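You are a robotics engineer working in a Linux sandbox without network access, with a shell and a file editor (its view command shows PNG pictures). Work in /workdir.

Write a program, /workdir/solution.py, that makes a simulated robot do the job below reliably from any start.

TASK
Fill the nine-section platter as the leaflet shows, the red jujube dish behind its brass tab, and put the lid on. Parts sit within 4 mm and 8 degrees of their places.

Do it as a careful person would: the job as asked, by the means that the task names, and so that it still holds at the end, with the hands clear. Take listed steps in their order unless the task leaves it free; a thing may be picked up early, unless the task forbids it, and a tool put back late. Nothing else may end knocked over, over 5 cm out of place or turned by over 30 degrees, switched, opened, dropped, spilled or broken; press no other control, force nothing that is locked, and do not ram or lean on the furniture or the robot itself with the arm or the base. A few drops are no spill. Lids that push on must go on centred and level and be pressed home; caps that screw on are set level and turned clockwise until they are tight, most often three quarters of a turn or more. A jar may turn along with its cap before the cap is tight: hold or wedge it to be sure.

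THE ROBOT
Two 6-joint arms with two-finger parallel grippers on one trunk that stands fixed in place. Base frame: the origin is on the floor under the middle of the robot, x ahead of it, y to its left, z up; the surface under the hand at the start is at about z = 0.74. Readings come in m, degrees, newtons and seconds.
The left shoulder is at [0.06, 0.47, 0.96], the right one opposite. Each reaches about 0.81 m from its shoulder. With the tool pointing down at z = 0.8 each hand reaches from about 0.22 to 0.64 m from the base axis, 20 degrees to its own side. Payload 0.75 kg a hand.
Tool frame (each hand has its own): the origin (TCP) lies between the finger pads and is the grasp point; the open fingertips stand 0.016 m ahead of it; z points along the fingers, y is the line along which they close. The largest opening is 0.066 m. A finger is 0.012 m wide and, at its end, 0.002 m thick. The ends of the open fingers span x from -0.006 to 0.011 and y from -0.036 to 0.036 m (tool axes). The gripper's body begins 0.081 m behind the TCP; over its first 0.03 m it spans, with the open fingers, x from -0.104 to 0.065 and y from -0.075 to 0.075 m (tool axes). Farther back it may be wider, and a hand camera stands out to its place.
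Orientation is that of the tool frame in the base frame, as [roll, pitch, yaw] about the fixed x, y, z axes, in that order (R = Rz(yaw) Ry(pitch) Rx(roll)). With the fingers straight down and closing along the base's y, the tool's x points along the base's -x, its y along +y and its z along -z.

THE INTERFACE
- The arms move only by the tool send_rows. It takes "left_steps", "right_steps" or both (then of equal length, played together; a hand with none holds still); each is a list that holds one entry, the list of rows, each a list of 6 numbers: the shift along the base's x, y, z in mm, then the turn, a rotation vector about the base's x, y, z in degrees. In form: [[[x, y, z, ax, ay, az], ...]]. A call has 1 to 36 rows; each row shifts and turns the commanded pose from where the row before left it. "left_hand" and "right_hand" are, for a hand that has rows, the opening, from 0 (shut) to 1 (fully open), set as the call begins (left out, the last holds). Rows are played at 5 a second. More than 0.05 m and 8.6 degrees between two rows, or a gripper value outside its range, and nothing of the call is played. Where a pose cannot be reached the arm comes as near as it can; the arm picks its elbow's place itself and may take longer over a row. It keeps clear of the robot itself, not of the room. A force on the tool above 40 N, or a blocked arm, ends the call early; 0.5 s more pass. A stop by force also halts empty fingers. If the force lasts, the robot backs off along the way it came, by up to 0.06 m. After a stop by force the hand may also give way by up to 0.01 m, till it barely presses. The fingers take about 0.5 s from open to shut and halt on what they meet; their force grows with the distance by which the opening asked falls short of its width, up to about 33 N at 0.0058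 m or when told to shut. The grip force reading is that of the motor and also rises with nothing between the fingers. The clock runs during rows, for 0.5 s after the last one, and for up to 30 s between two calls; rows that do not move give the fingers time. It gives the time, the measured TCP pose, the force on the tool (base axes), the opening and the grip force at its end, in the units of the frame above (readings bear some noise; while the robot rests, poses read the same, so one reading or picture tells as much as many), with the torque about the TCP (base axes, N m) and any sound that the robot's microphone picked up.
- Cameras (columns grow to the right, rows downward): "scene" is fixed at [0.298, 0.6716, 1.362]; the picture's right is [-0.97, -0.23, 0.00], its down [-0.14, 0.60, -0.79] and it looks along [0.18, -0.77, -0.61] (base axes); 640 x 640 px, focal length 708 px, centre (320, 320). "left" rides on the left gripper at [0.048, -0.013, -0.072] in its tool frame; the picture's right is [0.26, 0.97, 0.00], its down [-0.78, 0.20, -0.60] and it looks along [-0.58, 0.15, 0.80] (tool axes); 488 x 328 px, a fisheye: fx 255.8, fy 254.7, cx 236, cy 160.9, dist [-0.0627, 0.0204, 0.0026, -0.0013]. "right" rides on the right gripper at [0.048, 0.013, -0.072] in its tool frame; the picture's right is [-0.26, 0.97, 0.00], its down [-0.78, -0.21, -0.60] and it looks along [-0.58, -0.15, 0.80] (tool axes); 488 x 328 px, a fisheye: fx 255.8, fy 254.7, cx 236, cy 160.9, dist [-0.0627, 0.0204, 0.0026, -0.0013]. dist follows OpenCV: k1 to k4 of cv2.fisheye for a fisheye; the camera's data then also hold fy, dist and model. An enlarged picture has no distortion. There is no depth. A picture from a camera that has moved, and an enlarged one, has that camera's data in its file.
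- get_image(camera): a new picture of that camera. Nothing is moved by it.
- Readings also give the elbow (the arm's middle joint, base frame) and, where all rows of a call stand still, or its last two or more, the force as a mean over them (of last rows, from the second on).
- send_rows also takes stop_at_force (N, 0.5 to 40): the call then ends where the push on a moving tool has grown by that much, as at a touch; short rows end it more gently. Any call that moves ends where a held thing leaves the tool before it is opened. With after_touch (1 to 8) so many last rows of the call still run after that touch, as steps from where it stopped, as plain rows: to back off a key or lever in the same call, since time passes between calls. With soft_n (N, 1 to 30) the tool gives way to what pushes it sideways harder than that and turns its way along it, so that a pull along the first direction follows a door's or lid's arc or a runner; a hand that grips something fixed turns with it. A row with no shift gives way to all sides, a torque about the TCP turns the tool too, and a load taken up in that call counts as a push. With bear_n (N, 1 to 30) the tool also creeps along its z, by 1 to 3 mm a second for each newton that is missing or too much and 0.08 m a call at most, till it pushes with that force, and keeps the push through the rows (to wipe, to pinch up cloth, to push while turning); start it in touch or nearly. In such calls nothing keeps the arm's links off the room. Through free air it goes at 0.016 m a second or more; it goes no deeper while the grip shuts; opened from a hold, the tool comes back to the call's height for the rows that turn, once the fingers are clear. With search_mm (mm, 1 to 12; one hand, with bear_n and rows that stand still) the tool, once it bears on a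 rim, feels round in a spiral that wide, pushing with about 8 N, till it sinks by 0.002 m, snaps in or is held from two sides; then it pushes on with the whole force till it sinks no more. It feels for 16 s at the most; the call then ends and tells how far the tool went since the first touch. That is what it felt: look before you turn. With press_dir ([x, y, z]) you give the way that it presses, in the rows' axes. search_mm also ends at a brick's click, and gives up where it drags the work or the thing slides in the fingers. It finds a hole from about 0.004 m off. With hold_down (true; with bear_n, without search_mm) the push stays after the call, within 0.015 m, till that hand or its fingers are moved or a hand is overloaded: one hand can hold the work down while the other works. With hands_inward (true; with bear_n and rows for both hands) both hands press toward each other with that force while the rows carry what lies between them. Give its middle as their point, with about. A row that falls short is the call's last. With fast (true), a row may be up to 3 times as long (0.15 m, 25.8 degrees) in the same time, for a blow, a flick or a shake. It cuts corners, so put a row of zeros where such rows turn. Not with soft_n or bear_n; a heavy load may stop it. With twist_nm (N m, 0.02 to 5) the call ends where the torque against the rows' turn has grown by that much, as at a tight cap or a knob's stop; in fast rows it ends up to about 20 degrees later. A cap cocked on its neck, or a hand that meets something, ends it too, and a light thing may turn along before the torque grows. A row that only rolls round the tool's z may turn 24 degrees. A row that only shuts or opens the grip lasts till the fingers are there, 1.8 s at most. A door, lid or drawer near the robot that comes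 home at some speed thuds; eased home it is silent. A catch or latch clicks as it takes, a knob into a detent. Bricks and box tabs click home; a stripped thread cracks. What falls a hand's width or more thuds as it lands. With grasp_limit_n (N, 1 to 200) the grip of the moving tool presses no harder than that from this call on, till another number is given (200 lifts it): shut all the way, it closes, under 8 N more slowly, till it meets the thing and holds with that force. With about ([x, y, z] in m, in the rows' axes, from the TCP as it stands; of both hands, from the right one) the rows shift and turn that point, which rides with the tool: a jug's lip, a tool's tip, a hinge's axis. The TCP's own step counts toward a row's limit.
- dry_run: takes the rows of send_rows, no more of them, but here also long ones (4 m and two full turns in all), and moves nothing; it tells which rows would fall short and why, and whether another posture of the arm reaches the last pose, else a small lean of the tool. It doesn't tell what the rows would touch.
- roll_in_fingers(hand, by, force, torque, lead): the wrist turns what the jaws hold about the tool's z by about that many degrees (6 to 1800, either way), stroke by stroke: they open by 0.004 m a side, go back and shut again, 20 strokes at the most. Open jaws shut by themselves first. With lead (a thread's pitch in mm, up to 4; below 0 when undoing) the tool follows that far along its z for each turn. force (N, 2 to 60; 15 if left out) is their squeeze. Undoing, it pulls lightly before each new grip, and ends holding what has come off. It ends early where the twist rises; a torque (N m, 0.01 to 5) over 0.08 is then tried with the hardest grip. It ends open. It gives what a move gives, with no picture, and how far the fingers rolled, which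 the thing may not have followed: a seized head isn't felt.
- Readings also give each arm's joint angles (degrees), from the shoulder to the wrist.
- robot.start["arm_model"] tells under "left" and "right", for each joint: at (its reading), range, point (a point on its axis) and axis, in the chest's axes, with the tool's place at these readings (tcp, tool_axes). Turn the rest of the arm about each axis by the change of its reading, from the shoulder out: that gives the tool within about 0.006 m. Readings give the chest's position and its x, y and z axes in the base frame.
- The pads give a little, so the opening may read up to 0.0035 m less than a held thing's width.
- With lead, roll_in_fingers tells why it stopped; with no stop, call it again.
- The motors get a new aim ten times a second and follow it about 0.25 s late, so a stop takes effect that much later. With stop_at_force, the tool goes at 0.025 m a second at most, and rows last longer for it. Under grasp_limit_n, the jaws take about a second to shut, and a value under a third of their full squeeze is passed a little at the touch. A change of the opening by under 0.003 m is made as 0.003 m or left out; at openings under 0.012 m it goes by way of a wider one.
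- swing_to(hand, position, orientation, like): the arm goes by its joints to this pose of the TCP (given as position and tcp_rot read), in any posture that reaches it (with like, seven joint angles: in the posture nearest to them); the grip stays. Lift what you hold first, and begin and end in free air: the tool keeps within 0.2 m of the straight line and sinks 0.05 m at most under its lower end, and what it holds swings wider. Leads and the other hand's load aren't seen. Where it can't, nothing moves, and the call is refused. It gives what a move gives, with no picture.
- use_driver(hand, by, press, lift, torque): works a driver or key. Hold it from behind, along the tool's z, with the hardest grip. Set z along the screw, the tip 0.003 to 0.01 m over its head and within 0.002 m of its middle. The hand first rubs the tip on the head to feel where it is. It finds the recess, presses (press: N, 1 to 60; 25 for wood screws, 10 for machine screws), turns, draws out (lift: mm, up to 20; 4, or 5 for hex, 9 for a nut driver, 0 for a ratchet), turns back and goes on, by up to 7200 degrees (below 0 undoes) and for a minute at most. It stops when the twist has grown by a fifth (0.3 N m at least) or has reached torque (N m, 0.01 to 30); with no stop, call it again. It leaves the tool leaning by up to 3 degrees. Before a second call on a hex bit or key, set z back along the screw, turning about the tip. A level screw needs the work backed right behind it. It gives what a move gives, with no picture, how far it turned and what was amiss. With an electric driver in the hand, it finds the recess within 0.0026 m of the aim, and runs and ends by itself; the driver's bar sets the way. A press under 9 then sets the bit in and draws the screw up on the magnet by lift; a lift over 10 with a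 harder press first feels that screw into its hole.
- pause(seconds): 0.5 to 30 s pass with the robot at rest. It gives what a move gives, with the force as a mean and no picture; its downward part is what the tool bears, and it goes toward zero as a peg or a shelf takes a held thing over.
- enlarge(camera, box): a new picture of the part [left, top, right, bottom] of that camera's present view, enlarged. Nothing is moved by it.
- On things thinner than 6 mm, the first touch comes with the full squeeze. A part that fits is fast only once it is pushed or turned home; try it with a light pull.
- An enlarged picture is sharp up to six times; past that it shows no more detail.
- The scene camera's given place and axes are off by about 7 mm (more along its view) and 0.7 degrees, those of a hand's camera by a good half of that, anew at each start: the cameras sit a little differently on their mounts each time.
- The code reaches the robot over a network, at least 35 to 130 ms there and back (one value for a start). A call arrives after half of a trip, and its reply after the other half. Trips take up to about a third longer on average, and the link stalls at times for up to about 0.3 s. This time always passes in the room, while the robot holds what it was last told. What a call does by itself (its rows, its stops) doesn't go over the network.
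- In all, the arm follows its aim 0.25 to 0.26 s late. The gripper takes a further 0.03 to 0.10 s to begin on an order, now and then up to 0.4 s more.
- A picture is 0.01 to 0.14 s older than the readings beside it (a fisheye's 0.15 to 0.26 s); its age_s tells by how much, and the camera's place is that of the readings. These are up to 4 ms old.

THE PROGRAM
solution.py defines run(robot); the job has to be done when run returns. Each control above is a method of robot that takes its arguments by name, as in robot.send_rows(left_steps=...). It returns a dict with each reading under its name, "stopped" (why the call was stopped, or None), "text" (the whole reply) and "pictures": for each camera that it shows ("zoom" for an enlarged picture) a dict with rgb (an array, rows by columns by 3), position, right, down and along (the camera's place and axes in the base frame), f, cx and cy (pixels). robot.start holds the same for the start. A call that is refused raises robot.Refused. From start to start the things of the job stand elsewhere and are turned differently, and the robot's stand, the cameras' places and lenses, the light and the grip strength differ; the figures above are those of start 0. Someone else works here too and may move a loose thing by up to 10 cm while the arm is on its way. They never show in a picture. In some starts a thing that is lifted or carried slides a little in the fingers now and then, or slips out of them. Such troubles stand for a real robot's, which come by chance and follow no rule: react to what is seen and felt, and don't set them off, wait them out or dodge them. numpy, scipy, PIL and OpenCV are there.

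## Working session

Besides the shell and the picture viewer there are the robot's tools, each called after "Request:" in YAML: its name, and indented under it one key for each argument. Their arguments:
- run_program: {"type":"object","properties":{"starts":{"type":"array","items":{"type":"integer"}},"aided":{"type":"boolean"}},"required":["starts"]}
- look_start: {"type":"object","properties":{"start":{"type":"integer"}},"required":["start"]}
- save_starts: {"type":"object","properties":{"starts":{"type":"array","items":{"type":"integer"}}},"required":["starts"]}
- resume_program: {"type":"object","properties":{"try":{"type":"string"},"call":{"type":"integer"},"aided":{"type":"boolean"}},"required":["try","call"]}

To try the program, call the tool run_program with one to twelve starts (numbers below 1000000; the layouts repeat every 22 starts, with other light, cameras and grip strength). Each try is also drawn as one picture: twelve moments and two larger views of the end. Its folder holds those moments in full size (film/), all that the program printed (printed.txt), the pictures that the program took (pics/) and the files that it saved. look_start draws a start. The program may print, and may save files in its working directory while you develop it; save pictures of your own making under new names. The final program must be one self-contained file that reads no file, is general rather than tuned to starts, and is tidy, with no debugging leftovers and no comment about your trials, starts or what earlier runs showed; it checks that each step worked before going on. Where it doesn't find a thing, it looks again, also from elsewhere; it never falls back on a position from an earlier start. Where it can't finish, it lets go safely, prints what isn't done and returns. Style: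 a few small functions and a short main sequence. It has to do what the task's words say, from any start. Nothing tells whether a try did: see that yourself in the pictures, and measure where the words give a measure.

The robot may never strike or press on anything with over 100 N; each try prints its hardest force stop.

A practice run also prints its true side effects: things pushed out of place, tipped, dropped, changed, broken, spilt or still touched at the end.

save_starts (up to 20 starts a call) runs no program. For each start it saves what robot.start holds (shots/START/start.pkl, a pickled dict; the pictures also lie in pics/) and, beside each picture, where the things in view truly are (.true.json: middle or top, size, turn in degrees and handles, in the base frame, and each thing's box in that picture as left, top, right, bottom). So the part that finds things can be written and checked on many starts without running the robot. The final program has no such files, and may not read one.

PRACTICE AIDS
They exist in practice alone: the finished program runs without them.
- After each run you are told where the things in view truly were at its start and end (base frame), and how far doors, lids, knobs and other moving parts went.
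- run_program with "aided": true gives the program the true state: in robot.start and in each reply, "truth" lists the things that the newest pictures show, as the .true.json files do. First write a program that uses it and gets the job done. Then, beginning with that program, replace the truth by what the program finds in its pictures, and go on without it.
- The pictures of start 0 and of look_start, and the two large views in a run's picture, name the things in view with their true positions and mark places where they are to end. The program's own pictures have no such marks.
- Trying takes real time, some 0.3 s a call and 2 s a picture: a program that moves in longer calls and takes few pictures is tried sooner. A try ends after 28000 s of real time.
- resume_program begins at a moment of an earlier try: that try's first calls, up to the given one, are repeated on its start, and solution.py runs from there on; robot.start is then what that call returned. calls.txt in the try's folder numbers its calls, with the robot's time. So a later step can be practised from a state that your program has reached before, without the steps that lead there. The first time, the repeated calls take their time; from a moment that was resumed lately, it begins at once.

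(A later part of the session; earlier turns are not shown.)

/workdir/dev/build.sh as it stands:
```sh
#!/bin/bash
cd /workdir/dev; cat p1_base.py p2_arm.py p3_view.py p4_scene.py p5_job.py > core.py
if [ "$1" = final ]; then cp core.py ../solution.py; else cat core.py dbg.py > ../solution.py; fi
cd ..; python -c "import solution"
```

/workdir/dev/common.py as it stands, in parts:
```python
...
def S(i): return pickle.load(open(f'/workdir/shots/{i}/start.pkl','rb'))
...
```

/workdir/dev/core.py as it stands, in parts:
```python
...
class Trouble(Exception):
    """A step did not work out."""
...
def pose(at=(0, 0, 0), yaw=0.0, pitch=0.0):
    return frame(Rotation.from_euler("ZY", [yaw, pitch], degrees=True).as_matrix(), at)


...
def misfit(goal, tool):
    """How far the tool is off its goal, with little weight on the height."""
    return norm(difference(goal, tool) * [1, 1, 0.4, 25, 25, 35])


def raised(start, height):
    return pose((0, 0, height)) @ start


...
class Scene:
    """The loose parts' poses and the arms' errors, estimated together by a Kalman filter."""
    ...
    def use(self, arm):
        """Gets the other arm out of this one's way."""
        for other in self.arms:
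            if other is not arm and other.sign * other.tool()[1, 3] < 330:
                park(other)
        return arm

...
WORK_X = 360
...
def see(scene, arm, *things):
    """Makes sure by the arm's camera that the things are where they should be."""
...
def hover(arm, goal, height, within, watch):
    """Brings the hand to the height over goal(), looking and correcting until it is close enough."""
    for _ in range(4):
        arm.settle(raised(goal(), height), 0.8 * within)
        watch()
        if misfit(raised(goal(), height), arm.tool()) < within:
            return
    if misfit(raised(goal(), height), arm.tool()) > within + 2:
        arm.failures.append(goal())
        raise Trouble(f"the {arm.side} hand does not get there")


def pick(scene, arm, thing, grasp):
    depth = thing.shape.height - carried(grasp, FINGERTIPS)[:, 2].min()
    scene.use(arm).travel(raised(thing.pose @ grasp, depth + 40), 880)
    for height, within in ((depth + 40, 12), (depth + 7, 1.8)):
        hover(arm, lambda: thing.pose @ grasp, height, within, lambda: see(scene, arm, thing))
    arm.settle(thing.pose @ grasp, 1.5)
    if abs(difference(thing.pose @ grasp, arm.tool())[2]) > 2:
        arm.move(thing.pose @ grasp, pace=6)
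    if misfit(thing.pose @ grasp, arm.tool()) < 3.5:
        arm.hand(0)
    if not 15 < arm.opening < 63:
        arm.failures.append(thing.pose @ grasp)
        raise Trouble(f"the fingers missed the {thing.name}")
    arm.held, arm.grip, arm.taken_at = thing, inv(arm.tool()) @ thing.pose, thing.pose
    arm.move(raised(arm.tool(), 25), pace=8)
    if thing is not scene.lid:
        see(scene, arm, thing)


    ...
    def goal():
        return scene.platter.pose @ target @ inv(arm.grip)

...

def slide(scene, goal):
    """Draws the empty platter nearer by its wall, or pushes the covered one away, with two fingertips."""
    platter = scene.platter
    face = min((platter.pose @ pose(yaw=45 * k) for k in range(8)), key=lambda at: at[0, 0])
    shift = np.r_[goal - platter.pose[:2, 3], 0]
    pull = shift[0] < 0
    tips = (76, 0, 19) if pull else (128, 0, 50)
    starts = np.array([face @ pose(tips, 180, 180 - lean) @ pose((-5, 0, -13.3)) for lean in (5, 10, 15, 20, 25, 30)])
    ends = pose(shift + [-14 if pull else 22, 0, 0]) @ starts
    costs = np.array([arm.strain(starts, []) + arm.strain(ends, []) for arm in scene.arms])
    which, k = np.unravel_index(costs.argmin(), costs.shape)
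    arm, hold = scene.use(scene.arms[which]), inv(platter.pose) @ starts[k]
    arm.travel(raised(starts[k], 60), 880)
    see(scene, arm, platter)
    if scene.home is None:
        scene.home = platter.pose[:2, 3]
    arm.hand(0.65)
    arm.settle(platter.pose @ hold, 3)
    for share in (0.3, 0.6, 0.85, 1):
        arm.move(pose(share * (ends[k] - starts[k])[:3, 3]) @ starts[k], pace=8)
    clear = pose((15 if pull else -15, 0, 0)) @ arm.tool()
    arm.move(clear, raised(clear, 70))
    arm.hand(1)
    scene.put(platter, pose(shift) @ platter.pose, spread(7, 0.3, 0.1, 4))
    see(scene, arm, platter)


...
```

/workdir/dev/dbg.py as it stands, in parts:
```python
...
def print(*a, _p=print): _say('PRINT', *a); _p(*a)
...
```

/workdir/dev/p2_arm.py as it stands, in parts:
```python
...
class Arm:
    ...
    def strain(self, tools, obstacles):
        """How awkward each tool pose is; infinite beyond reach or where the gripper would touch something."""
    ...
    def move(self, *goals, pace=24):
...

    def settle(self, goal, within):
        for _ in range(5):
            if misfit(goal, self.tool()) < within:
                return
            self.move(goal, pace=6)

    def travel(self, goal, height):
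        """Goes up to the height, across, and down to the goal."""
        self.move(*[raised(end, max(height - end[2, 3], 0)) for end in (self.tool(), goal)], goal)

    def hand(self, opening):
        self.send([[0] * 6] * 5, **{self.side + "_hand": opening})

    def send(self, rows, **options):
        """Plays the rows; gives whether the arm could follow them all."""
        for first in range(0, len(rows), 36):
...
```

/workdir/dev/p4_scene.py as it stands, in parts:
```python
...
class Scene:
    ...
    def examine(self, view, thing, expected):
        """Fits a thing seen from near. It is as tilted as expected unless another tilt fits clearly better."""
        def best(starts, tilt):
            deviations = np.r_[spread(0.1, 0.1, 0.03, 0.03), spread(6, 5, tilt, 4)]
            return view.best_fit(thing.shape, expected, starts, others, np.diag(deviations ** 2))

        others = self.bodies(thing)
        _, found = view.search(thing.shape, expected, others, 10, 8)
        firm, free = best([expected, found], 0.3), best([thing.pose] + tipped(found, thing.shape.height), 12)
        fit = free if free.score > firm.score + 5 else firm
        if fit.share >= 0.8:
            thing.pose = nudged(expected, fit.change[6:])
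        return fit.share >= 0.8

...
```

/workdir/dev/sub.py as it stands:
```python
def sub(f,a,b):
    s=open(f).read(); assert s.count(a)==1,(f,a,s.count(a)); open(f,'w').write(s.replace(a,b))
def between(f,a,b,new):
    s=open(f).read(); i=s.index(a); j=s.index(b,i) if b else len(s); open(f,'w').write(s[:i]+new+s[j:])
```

Request:
run_program:
  starts: [2,3,4,5,6,7,8,10]
  aided: true

```text
start 2: the program ran to its end; ended at 104 s after 35 calls; force stops 0; side effects: none; picture: runs/009_start2/film.png
truly, at the start (base frame, m): eight-sided platter middle [0.523, -0.088, 0.757], turned -90.0 degrees; jujube dish middle [0.516, 0.105, 0.767], turned -89.0 degrees; pine nut dish middle [0.51, -0.273, 0.767], turned -93.0 degrees; pumpkin seed dish middle [0.426, 0.219, 0.767], turned -90.0 degrees; persimmon dish middle [0.416, -0.274, 0.767], turned -86.0 degrees; black bean dish middle [0.614, 0.212, 0.767], turned -96.0 degrees; ginkgo dish middle [0.422, 0.109, 0.767], turned -90.0 degrees; sweet potato dish middle [0.604, -0.271, 0.767], turned -86.0 degrees; chestnut dish middle [0.52, 0.215, 0.767], turned -96.0 degrees; rice sweet dish middle [0.61, 0.102, 0.775], turned -90.0 degrees; platter lid middle [0.516, -0.467, 0.779], turned -92.0 degrees; wide dish tray middle [0.518, 0.16, 0.745], turned -92.0 degrees; slim dish tray middle [0.51, -0.273, 0.745], turned -89.0 degrees
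truly, at the end (base frame, m): eight-sided platter middle [0.353, -0.087, 0.757], turned -89.0 degrees; jujube dish middle [0.516, 0.105, 0.767], turned -89.0 degrees; pine nut dish middle [0.51, -0.273, 0.767], turned -93.0 degrees; pumpkin seed dish middle [0.426, 0.219, 0.767], turned -90.0 degrees; persimmon dish middle [0.416, -0.274, 0.767], turned -86.0 degrees; black bean dish middle [0.614, 0.212, 0.767], turned -96.0 degrees; ginkgo dish middle [0.422, 0.109, 0.767], turned -90.0 degrees; sweet potato dish middle [0.604, -0.271, 0.767], turned -86.0 degrees; chestnut dish middle [0.52, 0.215, 0.767], turned -96.0 degrees; rice sweet dish middle [0.61, 0.102, 0.775], turned -90.0 degrees; platter lid middle [0.516, -0.467, 0.779], turned -92.0 degrees; slim dish tray middle [0.51, -0.273, 0.745], turned -89.0 degrees; wide dish tray middle [0.518, 0.16, 0.745], turned -92.0 degrees
EXC TypeError("can't multiply sequence by non-int of type 'numpy.bool'")
calls 35 pics 11 cpu 20

start 3: the program ran to its end; ended at 101 s after 34 calls; force stops 0; side effects: none; picture: runs/009_start3/film.png
truly, at the start (base frame, m): eight-sided platter middle [0.531, -0.037, 0.757], turned -86.0 degrees; jujube dish middle [0.525, 0.16, 0.767], turned -87.0 degrees; pine nut dish middle [0.535, -0.242, 0.767], turned -92.0 degrees; pumpkin seed dish middle [0.431, 0.27, 0.767], turned -88.0 degrees; persimmon dish middle [0.441, -0.246, 0.767], turned -85.0 degrees; black bean dish middle [0.636, 0.278, 0.767], turned -50.0 degrees; ginkgo dish middle [0.431, 0.16, 0.767], turned -88.0 degrees; sweet potato dish middle [0.613, -0.222, 0.767], turned 82.0 degrees; chestnut dish middle [0.525, 0.27, 0.767], turned -94.0 degrees; rice sweet dish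 middle [0.619, 0.16, 0.775], turned -88.0 degrees; platter lid middle [0.52, -0.425, 0.779], turned -90.0 degrees; slim dish tray middle [0.535, -0.242, 0.745], turned -88.0 degrees; wide dish tray middle [0.525, 0.215, 0.745], turned -90.0 degrees
truly, at the end (base frame, m): eight-sided platter middle [0.353, -0.039, 0.757], turned -85.0 degrees; jujube dish middle [0.525, 0.16, 0.767], turned -87.0 degrees; pine nut dish middle [0.535, -0.242, 0.767], turned -92.0 degrees; pumpkin seed dish middle [0.431, 0.27, 0.767], turned -88.0 degrees; persimmon dish middle [0.441, -0.246, 0.767], turned -85.0 degrees; black bean dish middle [0.636, 0.278, 0.767], turned -50.0 degrees; ginkgo dish middle [0.431, 0.16, 0.767], turned -88.0 degrees; sweet potato dish middle [0.613, -0.222, 0.767], turned 82.0 degrees; chestnut dish middle [0.525, 0.27, 0.767], turned -94.0 degrees; rice sweet dish middle [0.619, 0.16, 0.775], turned -88.0 degrees; platter lid middle [0.52, -0.425, 0.779], turned -90.0 degrees; slim dish tray middle [0.535, -0.242, 0.745], turned -88.0 degrees; wide dish tray middle [0.525, 0.215, 0.745], turned -90.0 degrees; nine-section platter leaflet middle [0.806, -0.063, 0.873], turned -93.0 degrees
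EXC TypeError("can't multiply sequence by non-int of type 'numpy.bool'")
calls 34 pics 11 cpu 20

start 4: the program ran to its end; ended at 97 s after 33 calls; force stops 0; side effects: none; picture: runs/009_start4/film.png
truly, at the start (base frame, m): eight-sided platter middle [0.533, -0.051, 0.757], turned -90.0 degrees; jujube dish middle [0.529, 0.161, 0.767], turned -82.0 degrees; pine nut dish middle [0.525, -0.23, 0.767], turned -94.0 degrees; pumpkin seed dish middle [0.426, 0.263, 0.767], turned -83.0 degrees; persimmon dish middle [0.431, -0.23, 0.767], turned -87.0 degrees; black bean dish middle [0.613, 0.279, 0.767], turned -89.0 degrees; ginkgo dish middle [0.435, 0.153, 0.767], turned -83.0 degrees; sweet potato dish middle [0.628, -0.256, 0.767], turned -116.0 degrees; chestnut dish middle [0.52, 0.271, 0.767], turned -89.0 degrees; rice sweet dish middle [0.623, 0.169, 0.775], turned -83.0 degrees; platter lid middle [0.52, -0.425, 0.779], turned -90.0 degrees; wide dish tray middle [0.524, 0.216, 0.745], turned -85.0 degrees; slim dish tray middle [0.525, -0.23, 0.745], turned -90.0 degrees
truly, at the end (base frame, m): eight-sided platter middle [0.349, -0.047, 0.757], turned -89.0 degrees; jujube dish middle [0.529, 0.161, 0.767], turned -82.0 degrees; pine nut dish middle [0.525, -0.23, 0.767], turned -94.0 degrees; pumpkin seed dish middle [0.426, 0.263, 0.767], turned -83.0 degrees; persimmon dish middle [0.431, -0.23, 0.767], turned -87.0 degrees; black bean dish middle [0.613, 0.279, 0.767], turned -89.0 degrees; ginkgo dish middle [0.435, 0.153, 0.767], turned -83.0 degrees; sweet potato dish middle [0.628, -0.256, 0.767], turned -116.0 degrees; chestnut dish middle [0.52, 0.271, 0.767], turned -89.0 degrees; rice sweet dish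 middle [0.623, 0.169, 0.775], turned -83.0 degrees; platter lid middle [0.52, -0.425, 0.779], turned -90.0 degrees; slim dish tray middle [0.525, -0.23, 0.745], turned -90.0 degrees; wide dish tray middle [0.524, 0.216, 0.745], turned -85.0 degrees; nine-section platter leaflet middle [0.823, -0.071, 0.873], turned -90.0 degrees
EXC TypeError("can't multiply sequence by non-int of type 'numpy.bool'")
calls 33 pics 11 cpu 19

start 5: the program ran to its end; ended at 102 s after 34 calls; force stops 0; side effects: none; picture: runs/009_start5/film.png
truly, at the start (base frame, m): eight-sided platter middle [0.526, -0.036, 0.757], turned -89.0 degrees; jujube dish middle [0.527, 0.164, 0.767], turned -83.0 degrees; pine nut dish middle [0.528, -0.226, 0.767], turned -97.0 degrees; pumpkin seed dish middle [0.426, 0.268, 0.767], turned -84.0 degrees; persimmon dish middle [0.434, -0.221, 0.767], turned -90.0 degrees; black bean dish middle [0.614, 0.28, 0.767], turned -90.0 degrees; ginkgo dish middle [0.434, 0.158, 0.767], turned -84.0 degrees; sweet potato dish middle [0.637, -0.249, 0.767], turned -94.0 degrees; chestnut dish middle [0.52, 0.274, 0.767], turned -90.0 degrees; rice sweet dish middle [0.621, 0.171, 0.775], turned -84.0 degrees; platter lid middle [0.537, -0.42, 0.779], turned -85.0 degrees; slim dish tray middle [0.528, -0.226, 0.745], turned -93.0 degrees; wide dish tray middle [0.524, 0.219, 0.745], turned -86.0 degrees
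truly, at the end (base frame, m): eight-sided platter middle [0.35, -0.036, 0.757], turned -89.0 degrees; jujube dish middle [0.527, 0.164, 0.767], turned -83.0 degrees; pine nut dish middle [0.528, -0.226, 0.767], turned -97.0 degrees; pumpkin seed dish middle [0.426, 0.268, 0.767], turned -84.0 degrees; persimmon dish middle [0.434, -0.221, 0.767], turned -90.0 degrees; black bean dish middle [0.614, 0.28, 0.767], turned -90.0 degrees; ginkgo dish middle [0.434, 0.158, 0.767], turned -84.0 degrees; sweet potato dish middle [0.637, -0.249, 0.767], turned -94.0 degrees; chestnut dish middle [0.52, 0.274, 0.767], turned -90.0 degrees; rice sweet dish middle [0.621, 0.171, 0.775], turned -84.0 degrees; platter lid middle [0.537, -0.42, 0.779], turned -85.0 degrees; slim dish tray middle [0.528, -0.226, 0.745], turned -93.0 degrees; wide dish tray middle [0.524, 0.219, 0.745], turned -86.0 degrees; nine-section platter leaflet middle [0.816, -0.074, 0.873], turned -91.0 degrees
EXC TypeError("can't multiply sequence by non-int of type 'numpy.bool'")
calls 34 pics 11 cpu 21

start 6: the program ran to its end; ended at 124 s after 47 calls; force stops 0; side effects: none; picture: runs/009_start6/film.png
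truly, at the start (base frame, m): eight-sided platter middle [0.563, -0.099, 0.757], turned -89.0 degrees; jujube dish middle [0.565, 0.107, 0.767], turned -91.0 degrees; pine nut dish middle [0.575, -0.28, 0.767], turned -94.0 degrees; pumpkin seed dish middle [0.481, 0.22, 0.767], turned -88.0 degrees; persimmon dish middle [0.481, -0.28, 0.767], turned -87.0 degrees; black bean dish middle [0.669, 0.22, 0.767], turned -94.0 degrees; ginkgo dish middle [0.479, 0.097, 0.767], turned 79.0 degrees; sweet potato dish middle [0.669, -0.28, 0.767], turned -87.0 degrees; chestnut dish middle [0.575, 0.22, 0.767], turned -94.0 degrees; rice sweet dish middle [0.669, 0.11, 0.775], turned -88.0 degrees; platter lid middle [0.567, -0.476, 0.779], turned -84.0 degrees; slim dish tray middle [0.575, -0.28, 0.745], turned -90.0 degrees; wide dish tray middle [0.575, 0.165, 0.745], turned -90.0 degrees
truly, at the end (base frame, m): eight-sided platter middle [0.353, -0.09, 0.757], turned -89.0 degrees; jujube dish middle [0.565, 0.107, 0.767], turned -91.0 degrees; pine nut dish middle [0.575, -0.28, 0.767], turned -94.0 degrees; pumpkin seed dish middle [0.481, 0.22, 0.767], turned -88.0 degrees; persimmon dish middle [0.481, -0.28, 0.767], turned -87.0 degrees; black bean dish middle [0.669, 0.22, 0.767], turned -94.0 degrees; ginkgo dish middle [0.479, 0.097, 0.767], turned 79.0 degrees; sweet potato dish middle [0.669, -0.28, 0.767], turned -87.0 degrees; chestnut dish middle [0.575, 0.22, 0.767], turned -94.0 degrees; rice sweet dish middle [0.669, 0.11, 0.775], turned -88.0 degrees; platter lid middle [0.567, -0.476, 0.779], turned -84.0 degrees; slim dish tray middle [0.575, -0.28, 0.745], turned -90.0 degrees; nine-section platter leaflet middle [0.838, -0.105, 0.873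], turned -89.0 degrees; wide dish tray middle [0.575, 0.165, 0.745], turned -90.0 degrees
Trying again: the platter is not where it should be.
EXC TypeError("can't multiply sequence by non-int of type 'numpy.bool'")
calls 47 pics 16 cpu 27

start 7: the program ran to its end; ended at 103 s after 34 calls; force stops 0; side effects: none; picture: runs/009_start7/film.png
truly, at the start (base frame, m): eight-sided platter middle [0.532, -0.046, 0.757], turned -92.0 degrees; jujube dish middle [0.525, 0.16, 0.767], turned -87.0 degrees; pine nut dish middle [0.508, -0.234, 0.767], turned -92.0 degrees; pumpkin seed dish middle [0.431, 0.27, 0.767], turned -88.0 degrees; persimmon dish middle [0.414, -0.236, 0.767], turned -85.0 degrees; black bean dish middle [0.619, 0.27, 0.767], turned -94.0 degrees; ginkgo dish middle [0.431, 0.16, 0.767], turned -88.0 degrees; sweet potato dish middle [0.602, -0.231, 0.767], turned -85.0 degrees; chestnut dish middle [0.525, 0.27, 0.767], turned -94.0 degrees; rice sweet dish middle [0.619, 0.16, 0.775], turned -88.0 degrees; platter lid middle [0.552, -0.425, 0.779], turned -89.0 degrees; slim dish tray middle [0.508, -0.234, 0.745], turned -88.0 degrees; wide dish tray middle [0.525, 0.215, 0.745], turned -90.0 degrees
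truly, at the end (base frame, m): eight-sided platter middle [0.348, -0.042, 0.757], turned -92.0 degrees; jujube dish middle [0.525, 0.16, 0.767], turned -87.0 degrees; pine nut dish middle [0.508, -0.234, 0.767], turned -92.0 degrees; pumpkin seed dish middle [0.431, 0.27, 0.767], turned -88.0 degrees; persimmon dish middle [0.414, -0.236, 0.767], turned -85.0 degrees; black bean dish middle [0.619, 0.27, 0.767], turned -94.0 degrees; ginkgo dish middle [0.431, 0.16, 0.767], turned -88.0 degrees; sweet potato dish middle [0.602, -0.231, 0.767], turned -85.0 degrees; chestnut dish middle [0.525, 0.27, 0.767], turned -94.0 degrees; rice sweet dish middle [0.619, 0.16, 0.775], turned -88.0 degrees; platter lid middle [0.552, -0.425, 0.779], turned -89.0 degrees; slim dish tray middle [0.508, -0.234, 0.745], turned -88.0 degrees; nine-section platter leaflet middle [0.796, -0.008, 0.873], turned -86.0 degrees; wide dish tray middle [0.525, 0.215, 0.745], turned -90.0 degrees
EXC TypeError("can't multiply sequence by non-int of type 'numpy.bool'")
calls 34 pics 11 cpu 20

start 8: the program ran to its end; ended at 391 s after 161 calls; force stops 3, the hardest at 45 N; side effects: none; picture: runs/009_start8/film.png
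truly, at the start (base frame, m): eight-sided platter middle [0.56, 0.01, 0.757], turned -90.0 degrees; jujube dish middle [0.572, 0.207, 0.767], turned -91.0 degrees; pine nut dish middle [0.558, -0.181, 0.767], turned -89.0 degrees; pumpkin seed dish middle [0.485, 0.322, 0.767], turned -92.0 degrees; persimmon dish middle [0.465, -0.189, 0.767], turned -82.0 degrees; black bean dish middle [0.673, 0.311, 0.767], turned -98.0 degrees; ginkgo dish middle [0.478, 0.213, 0.767], turned -92.0 degrees; sweet potato dish middle [0.652, -0.173, 0.767], turned -82.0 degrees; chestnut dish middle [0.579, 0.317, 0.767], turned -98.0 degrees; rice sweet dish middle [0.666, 0.201, 0.775], turned -92.0 degrees; platter lid middle [0.607, -0.375, 0.779], turned -91.0 degrees; slim dish tray middle [0.558, -0.181, 0.745], turned -85.0 degrees
truly, at the end (base frame, m): eight-sided platter middle [0.559, 0.01, 0.757], turned -91.0 degrees; jujube dish middle [0.572, 0.207, 0.767], turned -91.0 degrees; pine nut dish middle [0.558, -0.181, 0.767], turned -89.0 degrees; pumpkin seed dish middle [0.485, 0.322, 0.767], turned -92.0 degrees; persimmon dish middle [0.465, -0.189, 0.767], turned -82.0 degrees; black bean dish middle [0.673, 0.311, 0.767], turned -98.0 degrees; ginkgo dish middle [0.478, 0.213, 0.767], turned -92.0 degrees; sweet potato dish middle [0.652, -0.173, 0.767], turned -82.0 degrees; chestnut dish middle [0.579, 0.317, 0.767], turned -98.0 degrees; rice sweet dish middle [0.666, 0.201, 0.775], turned -92.0 degrees; platter lid middle [0.607, -0.375, 0.779], turned -91.0 degrees; wide dish tray middle [0.575, 0.262, 0.745], turned -94.0 degrees; slim dish tray middle [0.558, -0.181, 0.745], turned -85.0 degrees
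Trying again: the platter is not where it should be.
Trying again: the right arm stopped: stopped in row 2 (right hand): the force on the tool passed its limit at 45 N (the readings are from after the stop); the commanded pose is now the measured one.
Trying again: the right arm stopped: stopped in row 3 (right hand): the force on the tool passed its limit at 43 N (the readings are from after the stop); the commanded pose is now the measured one.
Trying again: the right arm stopped: stopped in row 3 (right hand): the force on the tool passed its limit at 44 N (the readings are from after the stop); the commanded pose is now the measured one.
Trying again: the platter is not where it should be.
Trying again: the platter is not where it should be.
Trying again: the platter is not where it should be.
Trying again: the platter is not where it should be.
Given up: too many tries. Not in place: platter, lid, rice sweet, persimmon, pine nut, sweet potato, ginkgo, chestnut, jujube, black bean, pumpkin seed
calls 161 pics 29 cpu 34

start 10: the program ran to its end; ended at 99 s after 33 calls; force stops 0; side effects: none; picture: runs/009_start10/film.png
truly, at the start (base frame, m): eight-sided platter middle [0.51, -0.04, 0.757], turned -90.0 degrees; jujube dish middle [0.523, 0.155, 0.767], turned -88.0 degrees; pine nut dish middle [0.496, -0.222, 0.767], turned -95.0 degrees; pumpkin seed dish middle [0.431, 0.267, 0.767], turned -89.0 degrees; persimmon dish middle [0.402, -0.22, 0.767], turned -88.0 degrees; black bean dish middle [0.619, 0.264, 0.767], turned -95.0 degrees; ginkgo dish middle [0.429, 0.157, 0.767], turned -89.0 degrees; sweet potato dish middle [0.606, -0.214, 0.767], turned -144.0 degrees; chestnut dish middle [0.525, 0.265, 0.767],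 turned -95.0 degrees; rice sweet dish middle [0.617, 0.154, 0.775], turned -89.0 degrees; platter lid middle [0.506, -0.42, 0.779], turned -80.0 degrees; slim dish tray middle [0.497, -0.222, 0.745], turned -91.0 degrees; wide dish tray middle [0.524, 0.21, 0.745], turned -91.0 degrees
truly, at the end (base frame, m): eight-sided platter middle [0.35, -0.036, 0.757], turned -89.0 degrees; jujube dish middle [0.523, 0.155, 0.767], turned -88.0 degrees; pine nut dish middle [0.496, -0.222, 0.767], turned -95.0 degrees; pumpkin seed dish middle [0.431, 0.267, 0.767], turned -89.0 degrees; persimmon dish middle [0.402, -0.22, 0.767], turned -88.0 degrees; black bean dish middle [0.619, 0.264, 0.767], turned -95.0 degrees; ginkgo dish middle [0.429, 0.157, 0.767], turned -89.0 degrees; sweet potato dish middle [0.606, -0.214, 0.767], turned -144.0 degrees; chestnut dish middle [0.525, 0.265, 0.767], turned -95.0 degrees; rice sweet dish middle [0.617, 0.154, 0.775], turned -89.0 degrees; platter lid middle [0.506, -0.42, 0.779], turned -80.0 degrees; slim dish tray middle [0.497, -0.222, 0.745], turned -91.0 degrees; wide dish tray middle [0.524, 0.21, 0.745], turned -91.0 degrees; nine-section platter leaflet middle [0.795, -0.009, 0.873], turned -90.0 degrees
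EXC TypeError("can't multiply sequence by non-int of type 'numpy.bool'")
calls 33 pics 11 cpu 20
```

```bash
cd /workdir/dev; sed -i 's/return fit.share >= 0.8$/return bool(fit.share >= 0.8)/' p4_scene.py; for s in 8 6; do grep -vE "move|hand" ../runs/009_start$s/log.txt | sed 's/  */ /g' | awk '/SURVEY/{print substr($0,1,60) " ... " substr($0,length($0)-70); next} {print substr($0,1,130)}' | grep -vE "discover missing" | head -24; done; python show.py 009_start8 2,3,4,8,9,11 3 0.8
```

```text
[7 p2] look right |
[7 p2] discover plat:0.94/106 missing 10
[7 p2] discover juju:0.97/21 missing 9
[9 p3] look right plat:0.98/82 !pers:0.00/-inf | plat err[4.5 5.3 0. ]0
[9 p3] discover lid:0.96/40 missing 8
[9 p3] discover juju:1.00/22 pine:1.00/11 missing 6
[12 p4] look left plat:0.94/100 pine:1.00/11 | plat err[ 6.9 4.7 -0. ]0
[12 p4] discover juju:1.00/23 pump:1.00/13 blac:0.97/10 missing 3
[15 p5] look right pers:1.00/9 |
[17 p6] look right lid:1.00/35 pers:0.96/20 pine:1.00/9 |
[19 p7] look left plat:0.99/68 gink:1.00/17 ches:1.00/8 juju:1.00/11 | plat err[ 6.7 4.7 -0.1]0
[19 p7] discover rice:0.97/9 missing 2
[19 p7] discover pump:1.00/8 blac:1.00/15 missing 0
[19 p7] SURVEY plat[574.8 14.7 739.9] lid[ 614.8 -371.2 740. ...  329.6 746.3] [-0.6 -0.1 -0.2 3. -2.2 2.8] [ 0.2 -0.1 0.1 0.9 -0.6 2.7]
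[22 p8] look right plat:0.96/129 swee:0.95/6 | plat err[ 6.8 4.9 -0.1]0
[32 p8] REACH row 13 (row 13: the arm would meet the robot's body; short by 0.009 m and 0.0 degrees)
right joints allow a tu
[35 p9] look right pers:1.00/12 |
[36 p10] look right pers:1.00/12 |
[36 p10] PRINT Trying again: the platter is not where it should be.
[43 p11] look left pers:1.00/8 |
[43 p11] discover plat:0.99/64 missing 0
[43 p11] SURVEY plat[576.5 15.7 740. ] [-0.6 -0. -0.2 3. -2. ... 6.5 15.7 740. ] [-0.6 -0. -0.2 3. -2.2 2.8] [ 0.2 -0.2 0.1 1. -0.6 2.6]
[46 p12] look right plat:0.96/144 !pers:0.00/-inf !swee:0.00/-inf | plat err[ 7.6 5.2 -0. ]0
[7 p2] look right |
[7 p2] discover plat:0.99/113 missing 10
[7 p2] discover juju:0.96/17 pine:1.00/13 pump:1.00/16 missing 7
[9 p3] look right plat:0.99/106 pine:1.00/22 pers:1.00/14 | plat err[-1. 1.4 0. ]0
[9 p3] discover pump:0.97/12 missing 6
[12 p4] look left plat:0.96/106 juju:0.97/11 | plat err[-1. 0. 0.]0
[12 p4] discover rice:0.93/8 missing 5
[12 p4] discover pump:0.98/18 blac:0.92/13 gink:0.95/5 missing 2
[15 p5] look right plat:0.98/56 | plat err[1. 1.2 0. ]1
[17 p6] look right plat:1.00/82 pine:1.00/10 pers:0.98/17 | plat err[1.3 1.7 0. ]0
[17 p6] discover lid:0.98/38 missing 1
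[20 p7] look left juju:1.00/7 gink:1.00/19 pump:1.00/15 |
[20 p7] discover ches:1.00/11 missing 0
[20 p7] SURVEY plat[572.1 -97. 740. ] lid[ 567.6 -474.9 740. ... 225. 745.7] [-0.1 -0.1 -0.1 1. -0.1 -0.5] [ 1.1 -0.6 0.1 -2.6 0.9 -1.1]
[23 p8] look right !plat:0.28/-51 !swee:0.00/-inf |
[24 p9] look right !plat:0.31/-45 !swee:0.00/-inf |
[24 p9] PRINT Trying again: the platter is not where it should be.
[30 p10] look right rice:0.97/9 juju:0.98/16 pine:1.00/19 pers:1.00/18 swee:0.95/6 |
[32 p11] look right lid:1.00/25 rice:0.97/9 pine:1.00/22 pers:1.00/14 swee:0.94/11 |
[34 p12] look right juju:0.98/17 pine:1.00/14 pers:1.00/17 gink:1.00/21 !ches:0.00/-inf |
[34 p12] discover plat:0.99/119 missing 0
[34 p12] SURVEY plat[501.2 -90. 740. ] [-0.1 -0.1 -0.1 1.1 - ... -90. 740. ] [-0.1 -0.1 -0.1 1.1 -0.1 -0.6] [ 1.1 -0.6 0. -2.6 0.9 -1.2]
[36 p13] look right plat:0.96/184 swee:1.00/7 | plat err[0.2 2.9 0. ]-0
[45 p14] look right plat:0.98/161 pine:1.00/9 !pers:0.00/-inf | plat err[0.2 1.3 0.1]-0
```

View /workdir/dev/a.png

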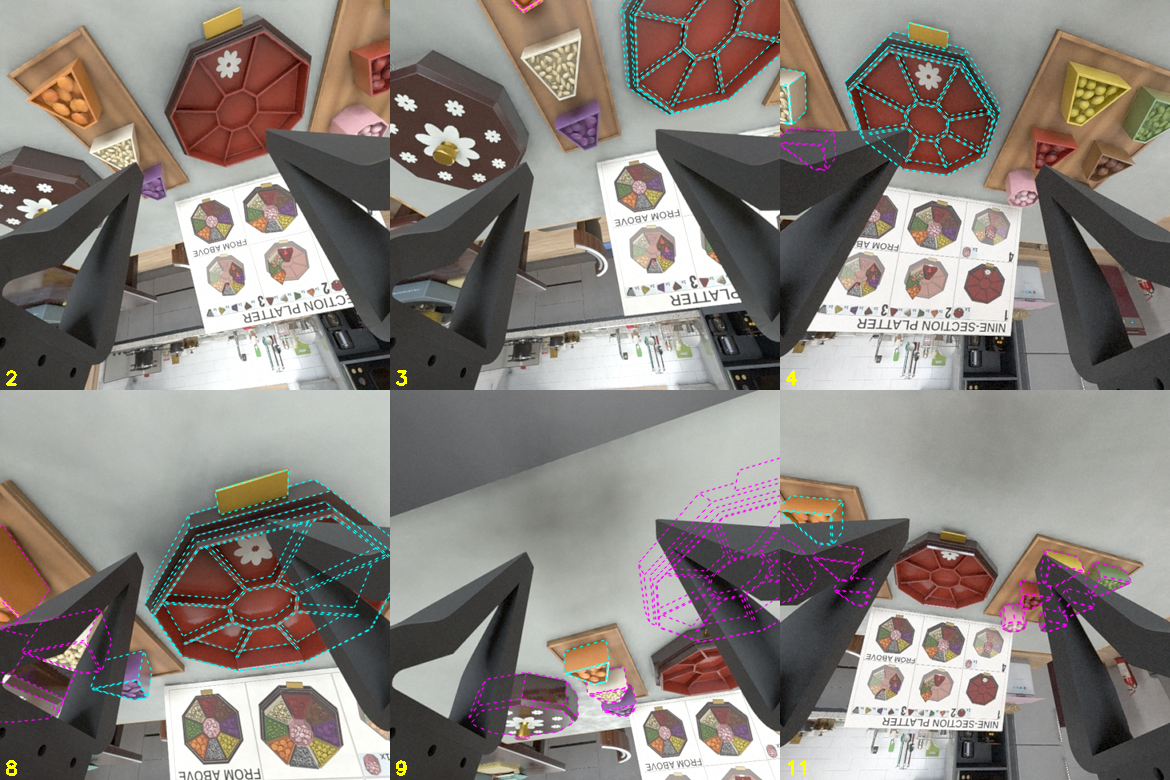

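```bash
cd /workdir; sed -n '/^\[22 p8\]/,/^\[35 p9/p;/^\[46 p12\]/,/STOPPED/p' runs/009_start8/log.txt | sed 's/  */ /g' | cut -c1-110 | head -32; python - <<'E'
import pickle
s,c,sh=pickle.load(open('/workdir/runs/009_start8/log.pkl','rb'))
for i in (20,23,24,25,26,27,28):
    o=c[i][2]; print(i,o['right_position'],o['right_tcp_rot'],o['right_joint angles'])
E
```

```text
[22 p8] look right plat:0.96/129 swee:0.95/6 | plat err[ 6.8 4.9 -0.1]0
[23 p8] hand 0.65 w43.1 0.1
[24 p8] move right miss [-30.9 -32.4 5.5 -0.3 -0.1 0.1] F [-2.1 -2. 10.7] w42.3
[25 p8] move right miss [-30.6 -31.4 5.1 0.2 0. 0.6] F [-6.3 -5.6 18.5] w41.4
[26 p8] move right miss [-31.1 -31.3 4.8 0.7 -0.1 0.1] F [-8.8 -5.3 21. ] w41.2
[27 p8] move right miss [-33.2 -32.9 2.6 1.3 -1. -0.5] F [-0.6 4.4 17.6] w43.1
[28 p8] move right miss [-43.5 -58.1 -15.8 -0.7 0.9 -1.8] F [6.7 7.9 9.5] w43.7
[29 p8] move right miss [-40.3 -66.9 -15.7 -1.8 1.2 -2.4] F [7.2 4.2 2.8] w43.1
[30 p8] move right miss [-45. -59.8 -10.6 -0.8 1.7 0.7] F [ 2.1 3.9 -1.8] w43.1
[31 p8] move right miss [-41.9 -82.2 -1. 0.5 0.6 -1.8] F [ 2.1 3.8 -2.2] w43.1
[32 p8] REACH row 13 (row 13: the arm would meet the robot's body; short by 0.009 m and 0.0 degrees)
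right joints allow a tu
[32 p8] move right miss [ -61.4 -145.2 -0.6 1. 1. -1.5] F [ 2.4 2.6 -1.9] w43.1
[33 p8] move right miss [-1.8 0.9 5.3 0.7 0.1 0.3] F [-0.3 -0.2 -3. ] w43.1
[34 p8] hand 1 w66.1 0.0
[35 p9] look right pers:1.00/12 |
[46 p12] look right plat:0.96/144 !pers:0.00/-inf !swee:0.00/-inf | plat err[ 7.6 5.2 -0. ]0
[47 p12] hand 0.65 w43.1 0.1
[48 p12] move right miss [-26.6 -31.8 17.2 0.9 -0.9 -0. ] F [-4.4 -4.4 14. ] w42.0
[49 p12] REACH row 3 (row 3: joint 2 at its end (1 is at the shoulder); short by 0.004 m and 1.0 degrees)
right joints allow 
[49 p12] move right miss [-26.2 -30.9 16.8 1.2 -1.1 0.1] F [-2.9 -6.5 17.3] w42.0
[50 p12] REACH row 1 (row 1: joint 2 at its end (1 is at the shoulder); short by 0.007 m and 1.0 degrees)
right joints allow 
[50 p12] move right miss [-27.4 -30.6 15.8 1.3 -1.3 0.2] F [-2.7 -4.4 25.7] w41.4
[51 p12] REACH row 6 (row 6: joint 2 at its end (1 is at the shoulder); short by 0.003 m and 1.0 degrees)
right joints allow 
[51 p12] move right miss [-27.6 -31. 15.8 1.7 -1.6 -0. ] F [-3.3 -3.2 34.9] w41.7
[52 p12] REACH row 1 (row 1: joint 2 at its end (1 is at the shoulder); short by 0.007 m and 1.0 degrees)
right joints allow 
[52 p12] STOPPED stopped in row 2 (right hand): the force on the tool passed its limit at 45 N (the readings a
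20 [0.4657, -0.029, 0.8094] [-175.2, 6.0, -177.0] [49.9, 65.4, 0.0, 29.0, -7.7, 85.1, 47.8]
23 [0.4698, -0.0267, 0.7775] [-175.7, 5.5, -175.7] [49.5, 69.8, 0.0, 26.3, -7.0, 83.1, 46.2]
24 [0.47, -0.0257, 0.777] [-176.2, 5.4, -175.2] [49.4, 69.7, 0.0, 26.6, -6.5, 82.6, 45.5]
25 [0.4695, -0.0256, 0.7766] [-176.7, 5.6, -175.7] [49.4, 68.5, 0.0, 29.0, -6.4, 81.0, 46.2]
26 [0.4673, -0.0271, 0.7743] [-177.3, 6.5, -176.1] [49.6, 65.5, 0.0, 35.5, -6.7, 76.5, 47.2]
27 [0.4569, -0.0524, 0.7563] [-175.4, 4.5, -177.0] [48.7, 61.5, 0.0, 47.2, -6.7, 71.6, 48.0]
28 [0.3921, -0.0614, 0.7568] [-174.5, 4.4, -177.1] [53.5, 50.9, 0.0, 68.6, -7.7, 62.2, 54.5]
```

```bash
cd /workdir/dev; python - <<'E'
from sub import *
between('p2_arm.py','    def settle(','    def travel(','''    def settle(self, goal, within):
        for _ in range(5):
            before = misfit(goal, self.tool())
            if before < within:
                return
            self.move(goal, pace=6)
            if misfit(goal, self.tool()) > max(0.7 * before, 7):
                self.fail(goal, "does not get there")

    def fail(self, tool, how):
        """Gives up on a tool pose, and makes later plans shun it."""
        self.failures.append(tool)
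        raise Trouble(f"the {self.side} hand {how}")

''')
sub('p5_job.py','''        arm.failures.append(goal())
        raise Trouble(f"the {arm.side} hand does not get there")
''','''        arm.fail(goal(), "does not get there")
''')
sub('p5_job.py','''        arm.failures.append(thing.pose @ grasp)
        raise Trouble(f"the fingers missed the {thing.name}")
''','''        arm.fail(thing.pose @ grasp, f"missed the {thing.name}")
''')
sub('p5_job.py','''    arm.failures.append(goal())
    raise Trouble(f"the {thing.name} does not go in")''','''    arm.fail(goal(), f"cannot seat the {thing.name}")''')
between('p5_job.py','def slide(','    clear = pose(','''def plan_slide(scene, shift):
    """The arm, and the tool poses in the platter's frame by which two fingertips shift it."""
    tips, play = ((76, 0, 19), -14) if shift[0] < 0 else ((128, 0, 50), 22)
    face = min((scene.platter.pose @ pose(yaw=45 * k) for k in range(8)), key=lambda at: at[0, 0])
    ways = np.array([[pose(share * (shift + [play, 0, 0])) @ face @ pose(tips, 180, 180 - lean) @ pose((-5, 0, -13.3))
                      for lean in range(5, 50, 5)] for share in (0, 0.3, 0.6, 0.85, 1)])
    arm = min(scene.arms, key=lambda arm: arm.strain(ways, []).min(1).sum())
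    costs = arm.strain(ways, [])
    if np.isinf(costs.min(1)).any():
        raise Trouble("no way to slide the platter")
    return arm, inv(scene.platter.pose) @ ways[np.arange(len(ways)), costs.argmin(1)]


def slide(scene, goal):
    """Draws the empty platter nearer by its wall, or pushes the covered one away."""
    platter = scene.platter
    shift = np.r_[goal - platter.pose[:2, 3], 0]
    arm, way = plan_slide(scene, shift)
    scene.use(arm).travel(raised(platter.pose @ way[0], 60), 880)
    see(scene, arm, platter)
    if scene.home is None:
        scene.home = platter.pose[:2, 3]
    arm.hand(0.65)
    arm.settle(raised(platter.pose @ way[0], 25), 4)
    arm.settle(platter.pose @ way[0], 3)
    for tool in platter.pose @ way[1:]:
        arm.move(tool, pace=8)
''')
sub('p5_job.py','pose((15 if pull else -15, 0, 0))','pose(-15 * shift / norm(shift))')
E
./build.sh; cat > t27.py <<'E'
from common import S
from core import *
class R: start=S(0)
sc=Scene(R)
for x,y in ((520,-40),(575,15),(610,-100),(610,0),(450,60)):
  for yaw in (160,180,200):
    out=[]
    for a,b in ((x,WORK_X),(WORK_X,x)):
        sc.platter.pose=pose((a,y,740),yaw)
        try: arm,w=plan_slide(sc,np.array([b-a,0,0.])); w=sc.platter.pose@w; out.append((arm.side[0],np.degrees(np.arccos(-w[:,2,2])).round().astype(int).tolist(),arm.strain(w,[]).max().round(1).item()))
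        except Trouble: out.append('NONE')
    print(x,y,yaw,*out)
E
python t27.py
```

```text
520 -40 160 ('l', [20, 10, 5, 5, 5], 0.8) ('l', [5, 5, 5, 10, 10], 1.6)
520 -40 180 ('r', [10, 5, 5, 5, 5], 0.4) ('r', [5, 5, 5, 5, 5], 0.4)
520 -40 200 ('r', [5, 5, 5, 5, 5], 0.6) ('r', [5, 5, 5, 5, 5], 1.6)
575 15 160 ('l', [20, 5, 5, 5, 5], 0.6) ('l', [5, 5, 5, 5, 10], 1.6)
575 15 180 ('l', [30, 15, 5, 5, 5], 1.6) ('l', [5, 5, 5, 15, 20], 1.0)
575 15 200 ('r', [25, 10, 5, 5, 5], 1.1) ('r', [5, 5, 5, 10, 15], 1.6)
610 -100 160 ('r', [30, 5, 5, 5, 5], 2.2) ('r', [5, 5, 5, 15, 25], 1.9)
610 -100 180 ('r', [15, 5, 5, 5, 5], 0.5) ('r', [5, 5, 5, 5, 10], 0.4)
610 -100 200 ('r', [10, 5, 5, 5, 5], 0.6) ('r', [5, 5, 5, 5, 5], 1.6)
610 0 160 ('l', [30, 15, 5, 5, 5], 1.5) ('l', [5, 5, 5, 10, 20], 1.6)
610 0 180 ('r', [40, 25, 5, 5, 5], 3.7) ('r', [5, 5, 10, 25, 35], 2.4)
610 0 200 ('r', [30, 15, 5, 5, 5], 1.5) ('r', [5, 5, 5, 10, 20], 1.6)
450 60 160 ('l', [5, 5, 5, 5, 5], 0.6) ('l', [5, 5, 5, 5, 5], 1.6)
450 60 180 ('l', [5, 5, 5, 5, 5], 0.4) ('l', [5, 5, 5, 5, 5], 0.4)
450 60 200 ('l', [5, 5, 5, 5, 5], 0.6) ('l', [5, 5, 5, 5, 5], 1.6)
```

Request:
run_program:
  starts: [8]
  aided: true

```text
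start 8: the program ran to its end; ended at 770 s after 355 calls; force stops 0; side effects: none; picture: runs/010_start8/film.png
truly, at the start (base frame, m): eight-sided platter middle [0.56, 0.01, 0.757], turned -90.0 degrees; jujube dish middle [0.572, 0.207, 0.767], turned -91.0 degrees; pine nut dish middle [0.558, -0.181, 0.767], turned -89.0 degrees; pumpkin seed dish middle [0.485, 0.322, 0.767], turned -92.0 degrees; persimmon dish middle [0.465, -0.189, 0.767], turned -82.0 degrees; black bean dish middle [0.673, 0.311, 0.767], turned -98.0 degrees; ginkgo dish middle [0.478, 0.213, 0.767], turned -92.0 degrees; sweet potato dish middle [0.652, -0.173, 0.767], turned -82.0 degrees; chestnut dish middle [0.579, 0.317, 0.767], turned -98.0 degrees; rice sweet dish middle [0.666, 0.201, 0.775], turned -92.0 degrees; platter lid middle [0.607, -0.375, 0.779], turned -91.0 degrees; slim dish tray middle [0.558, -0.181, 0.745], turned -85.0 degrees
truly, at the end (base frame, m): eight-sided platter middle [0.568, 0.013, 0.757], turned -90.0 degrees; jujube dish middle [0.513, 0.014, 0.769], turned -90.0 degrees; pumpkin seed dish middle [0.576, -0.049, 0.769], turned 0.0 degrees; chestnut dish middle [0.531, 0.058, 0.769], turned -135.0 degrees; platter lid middle [0.578, 0.013, 0.801], turned -135.0 degrees; wide dish tray middle [0.575, 0.262, 0.745], turned -94.0 degrees; slim dish tray middle [0.558, -0.181, 0.745], turned -85.0 degrees
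calls 355 pics 105 cpu 104
```

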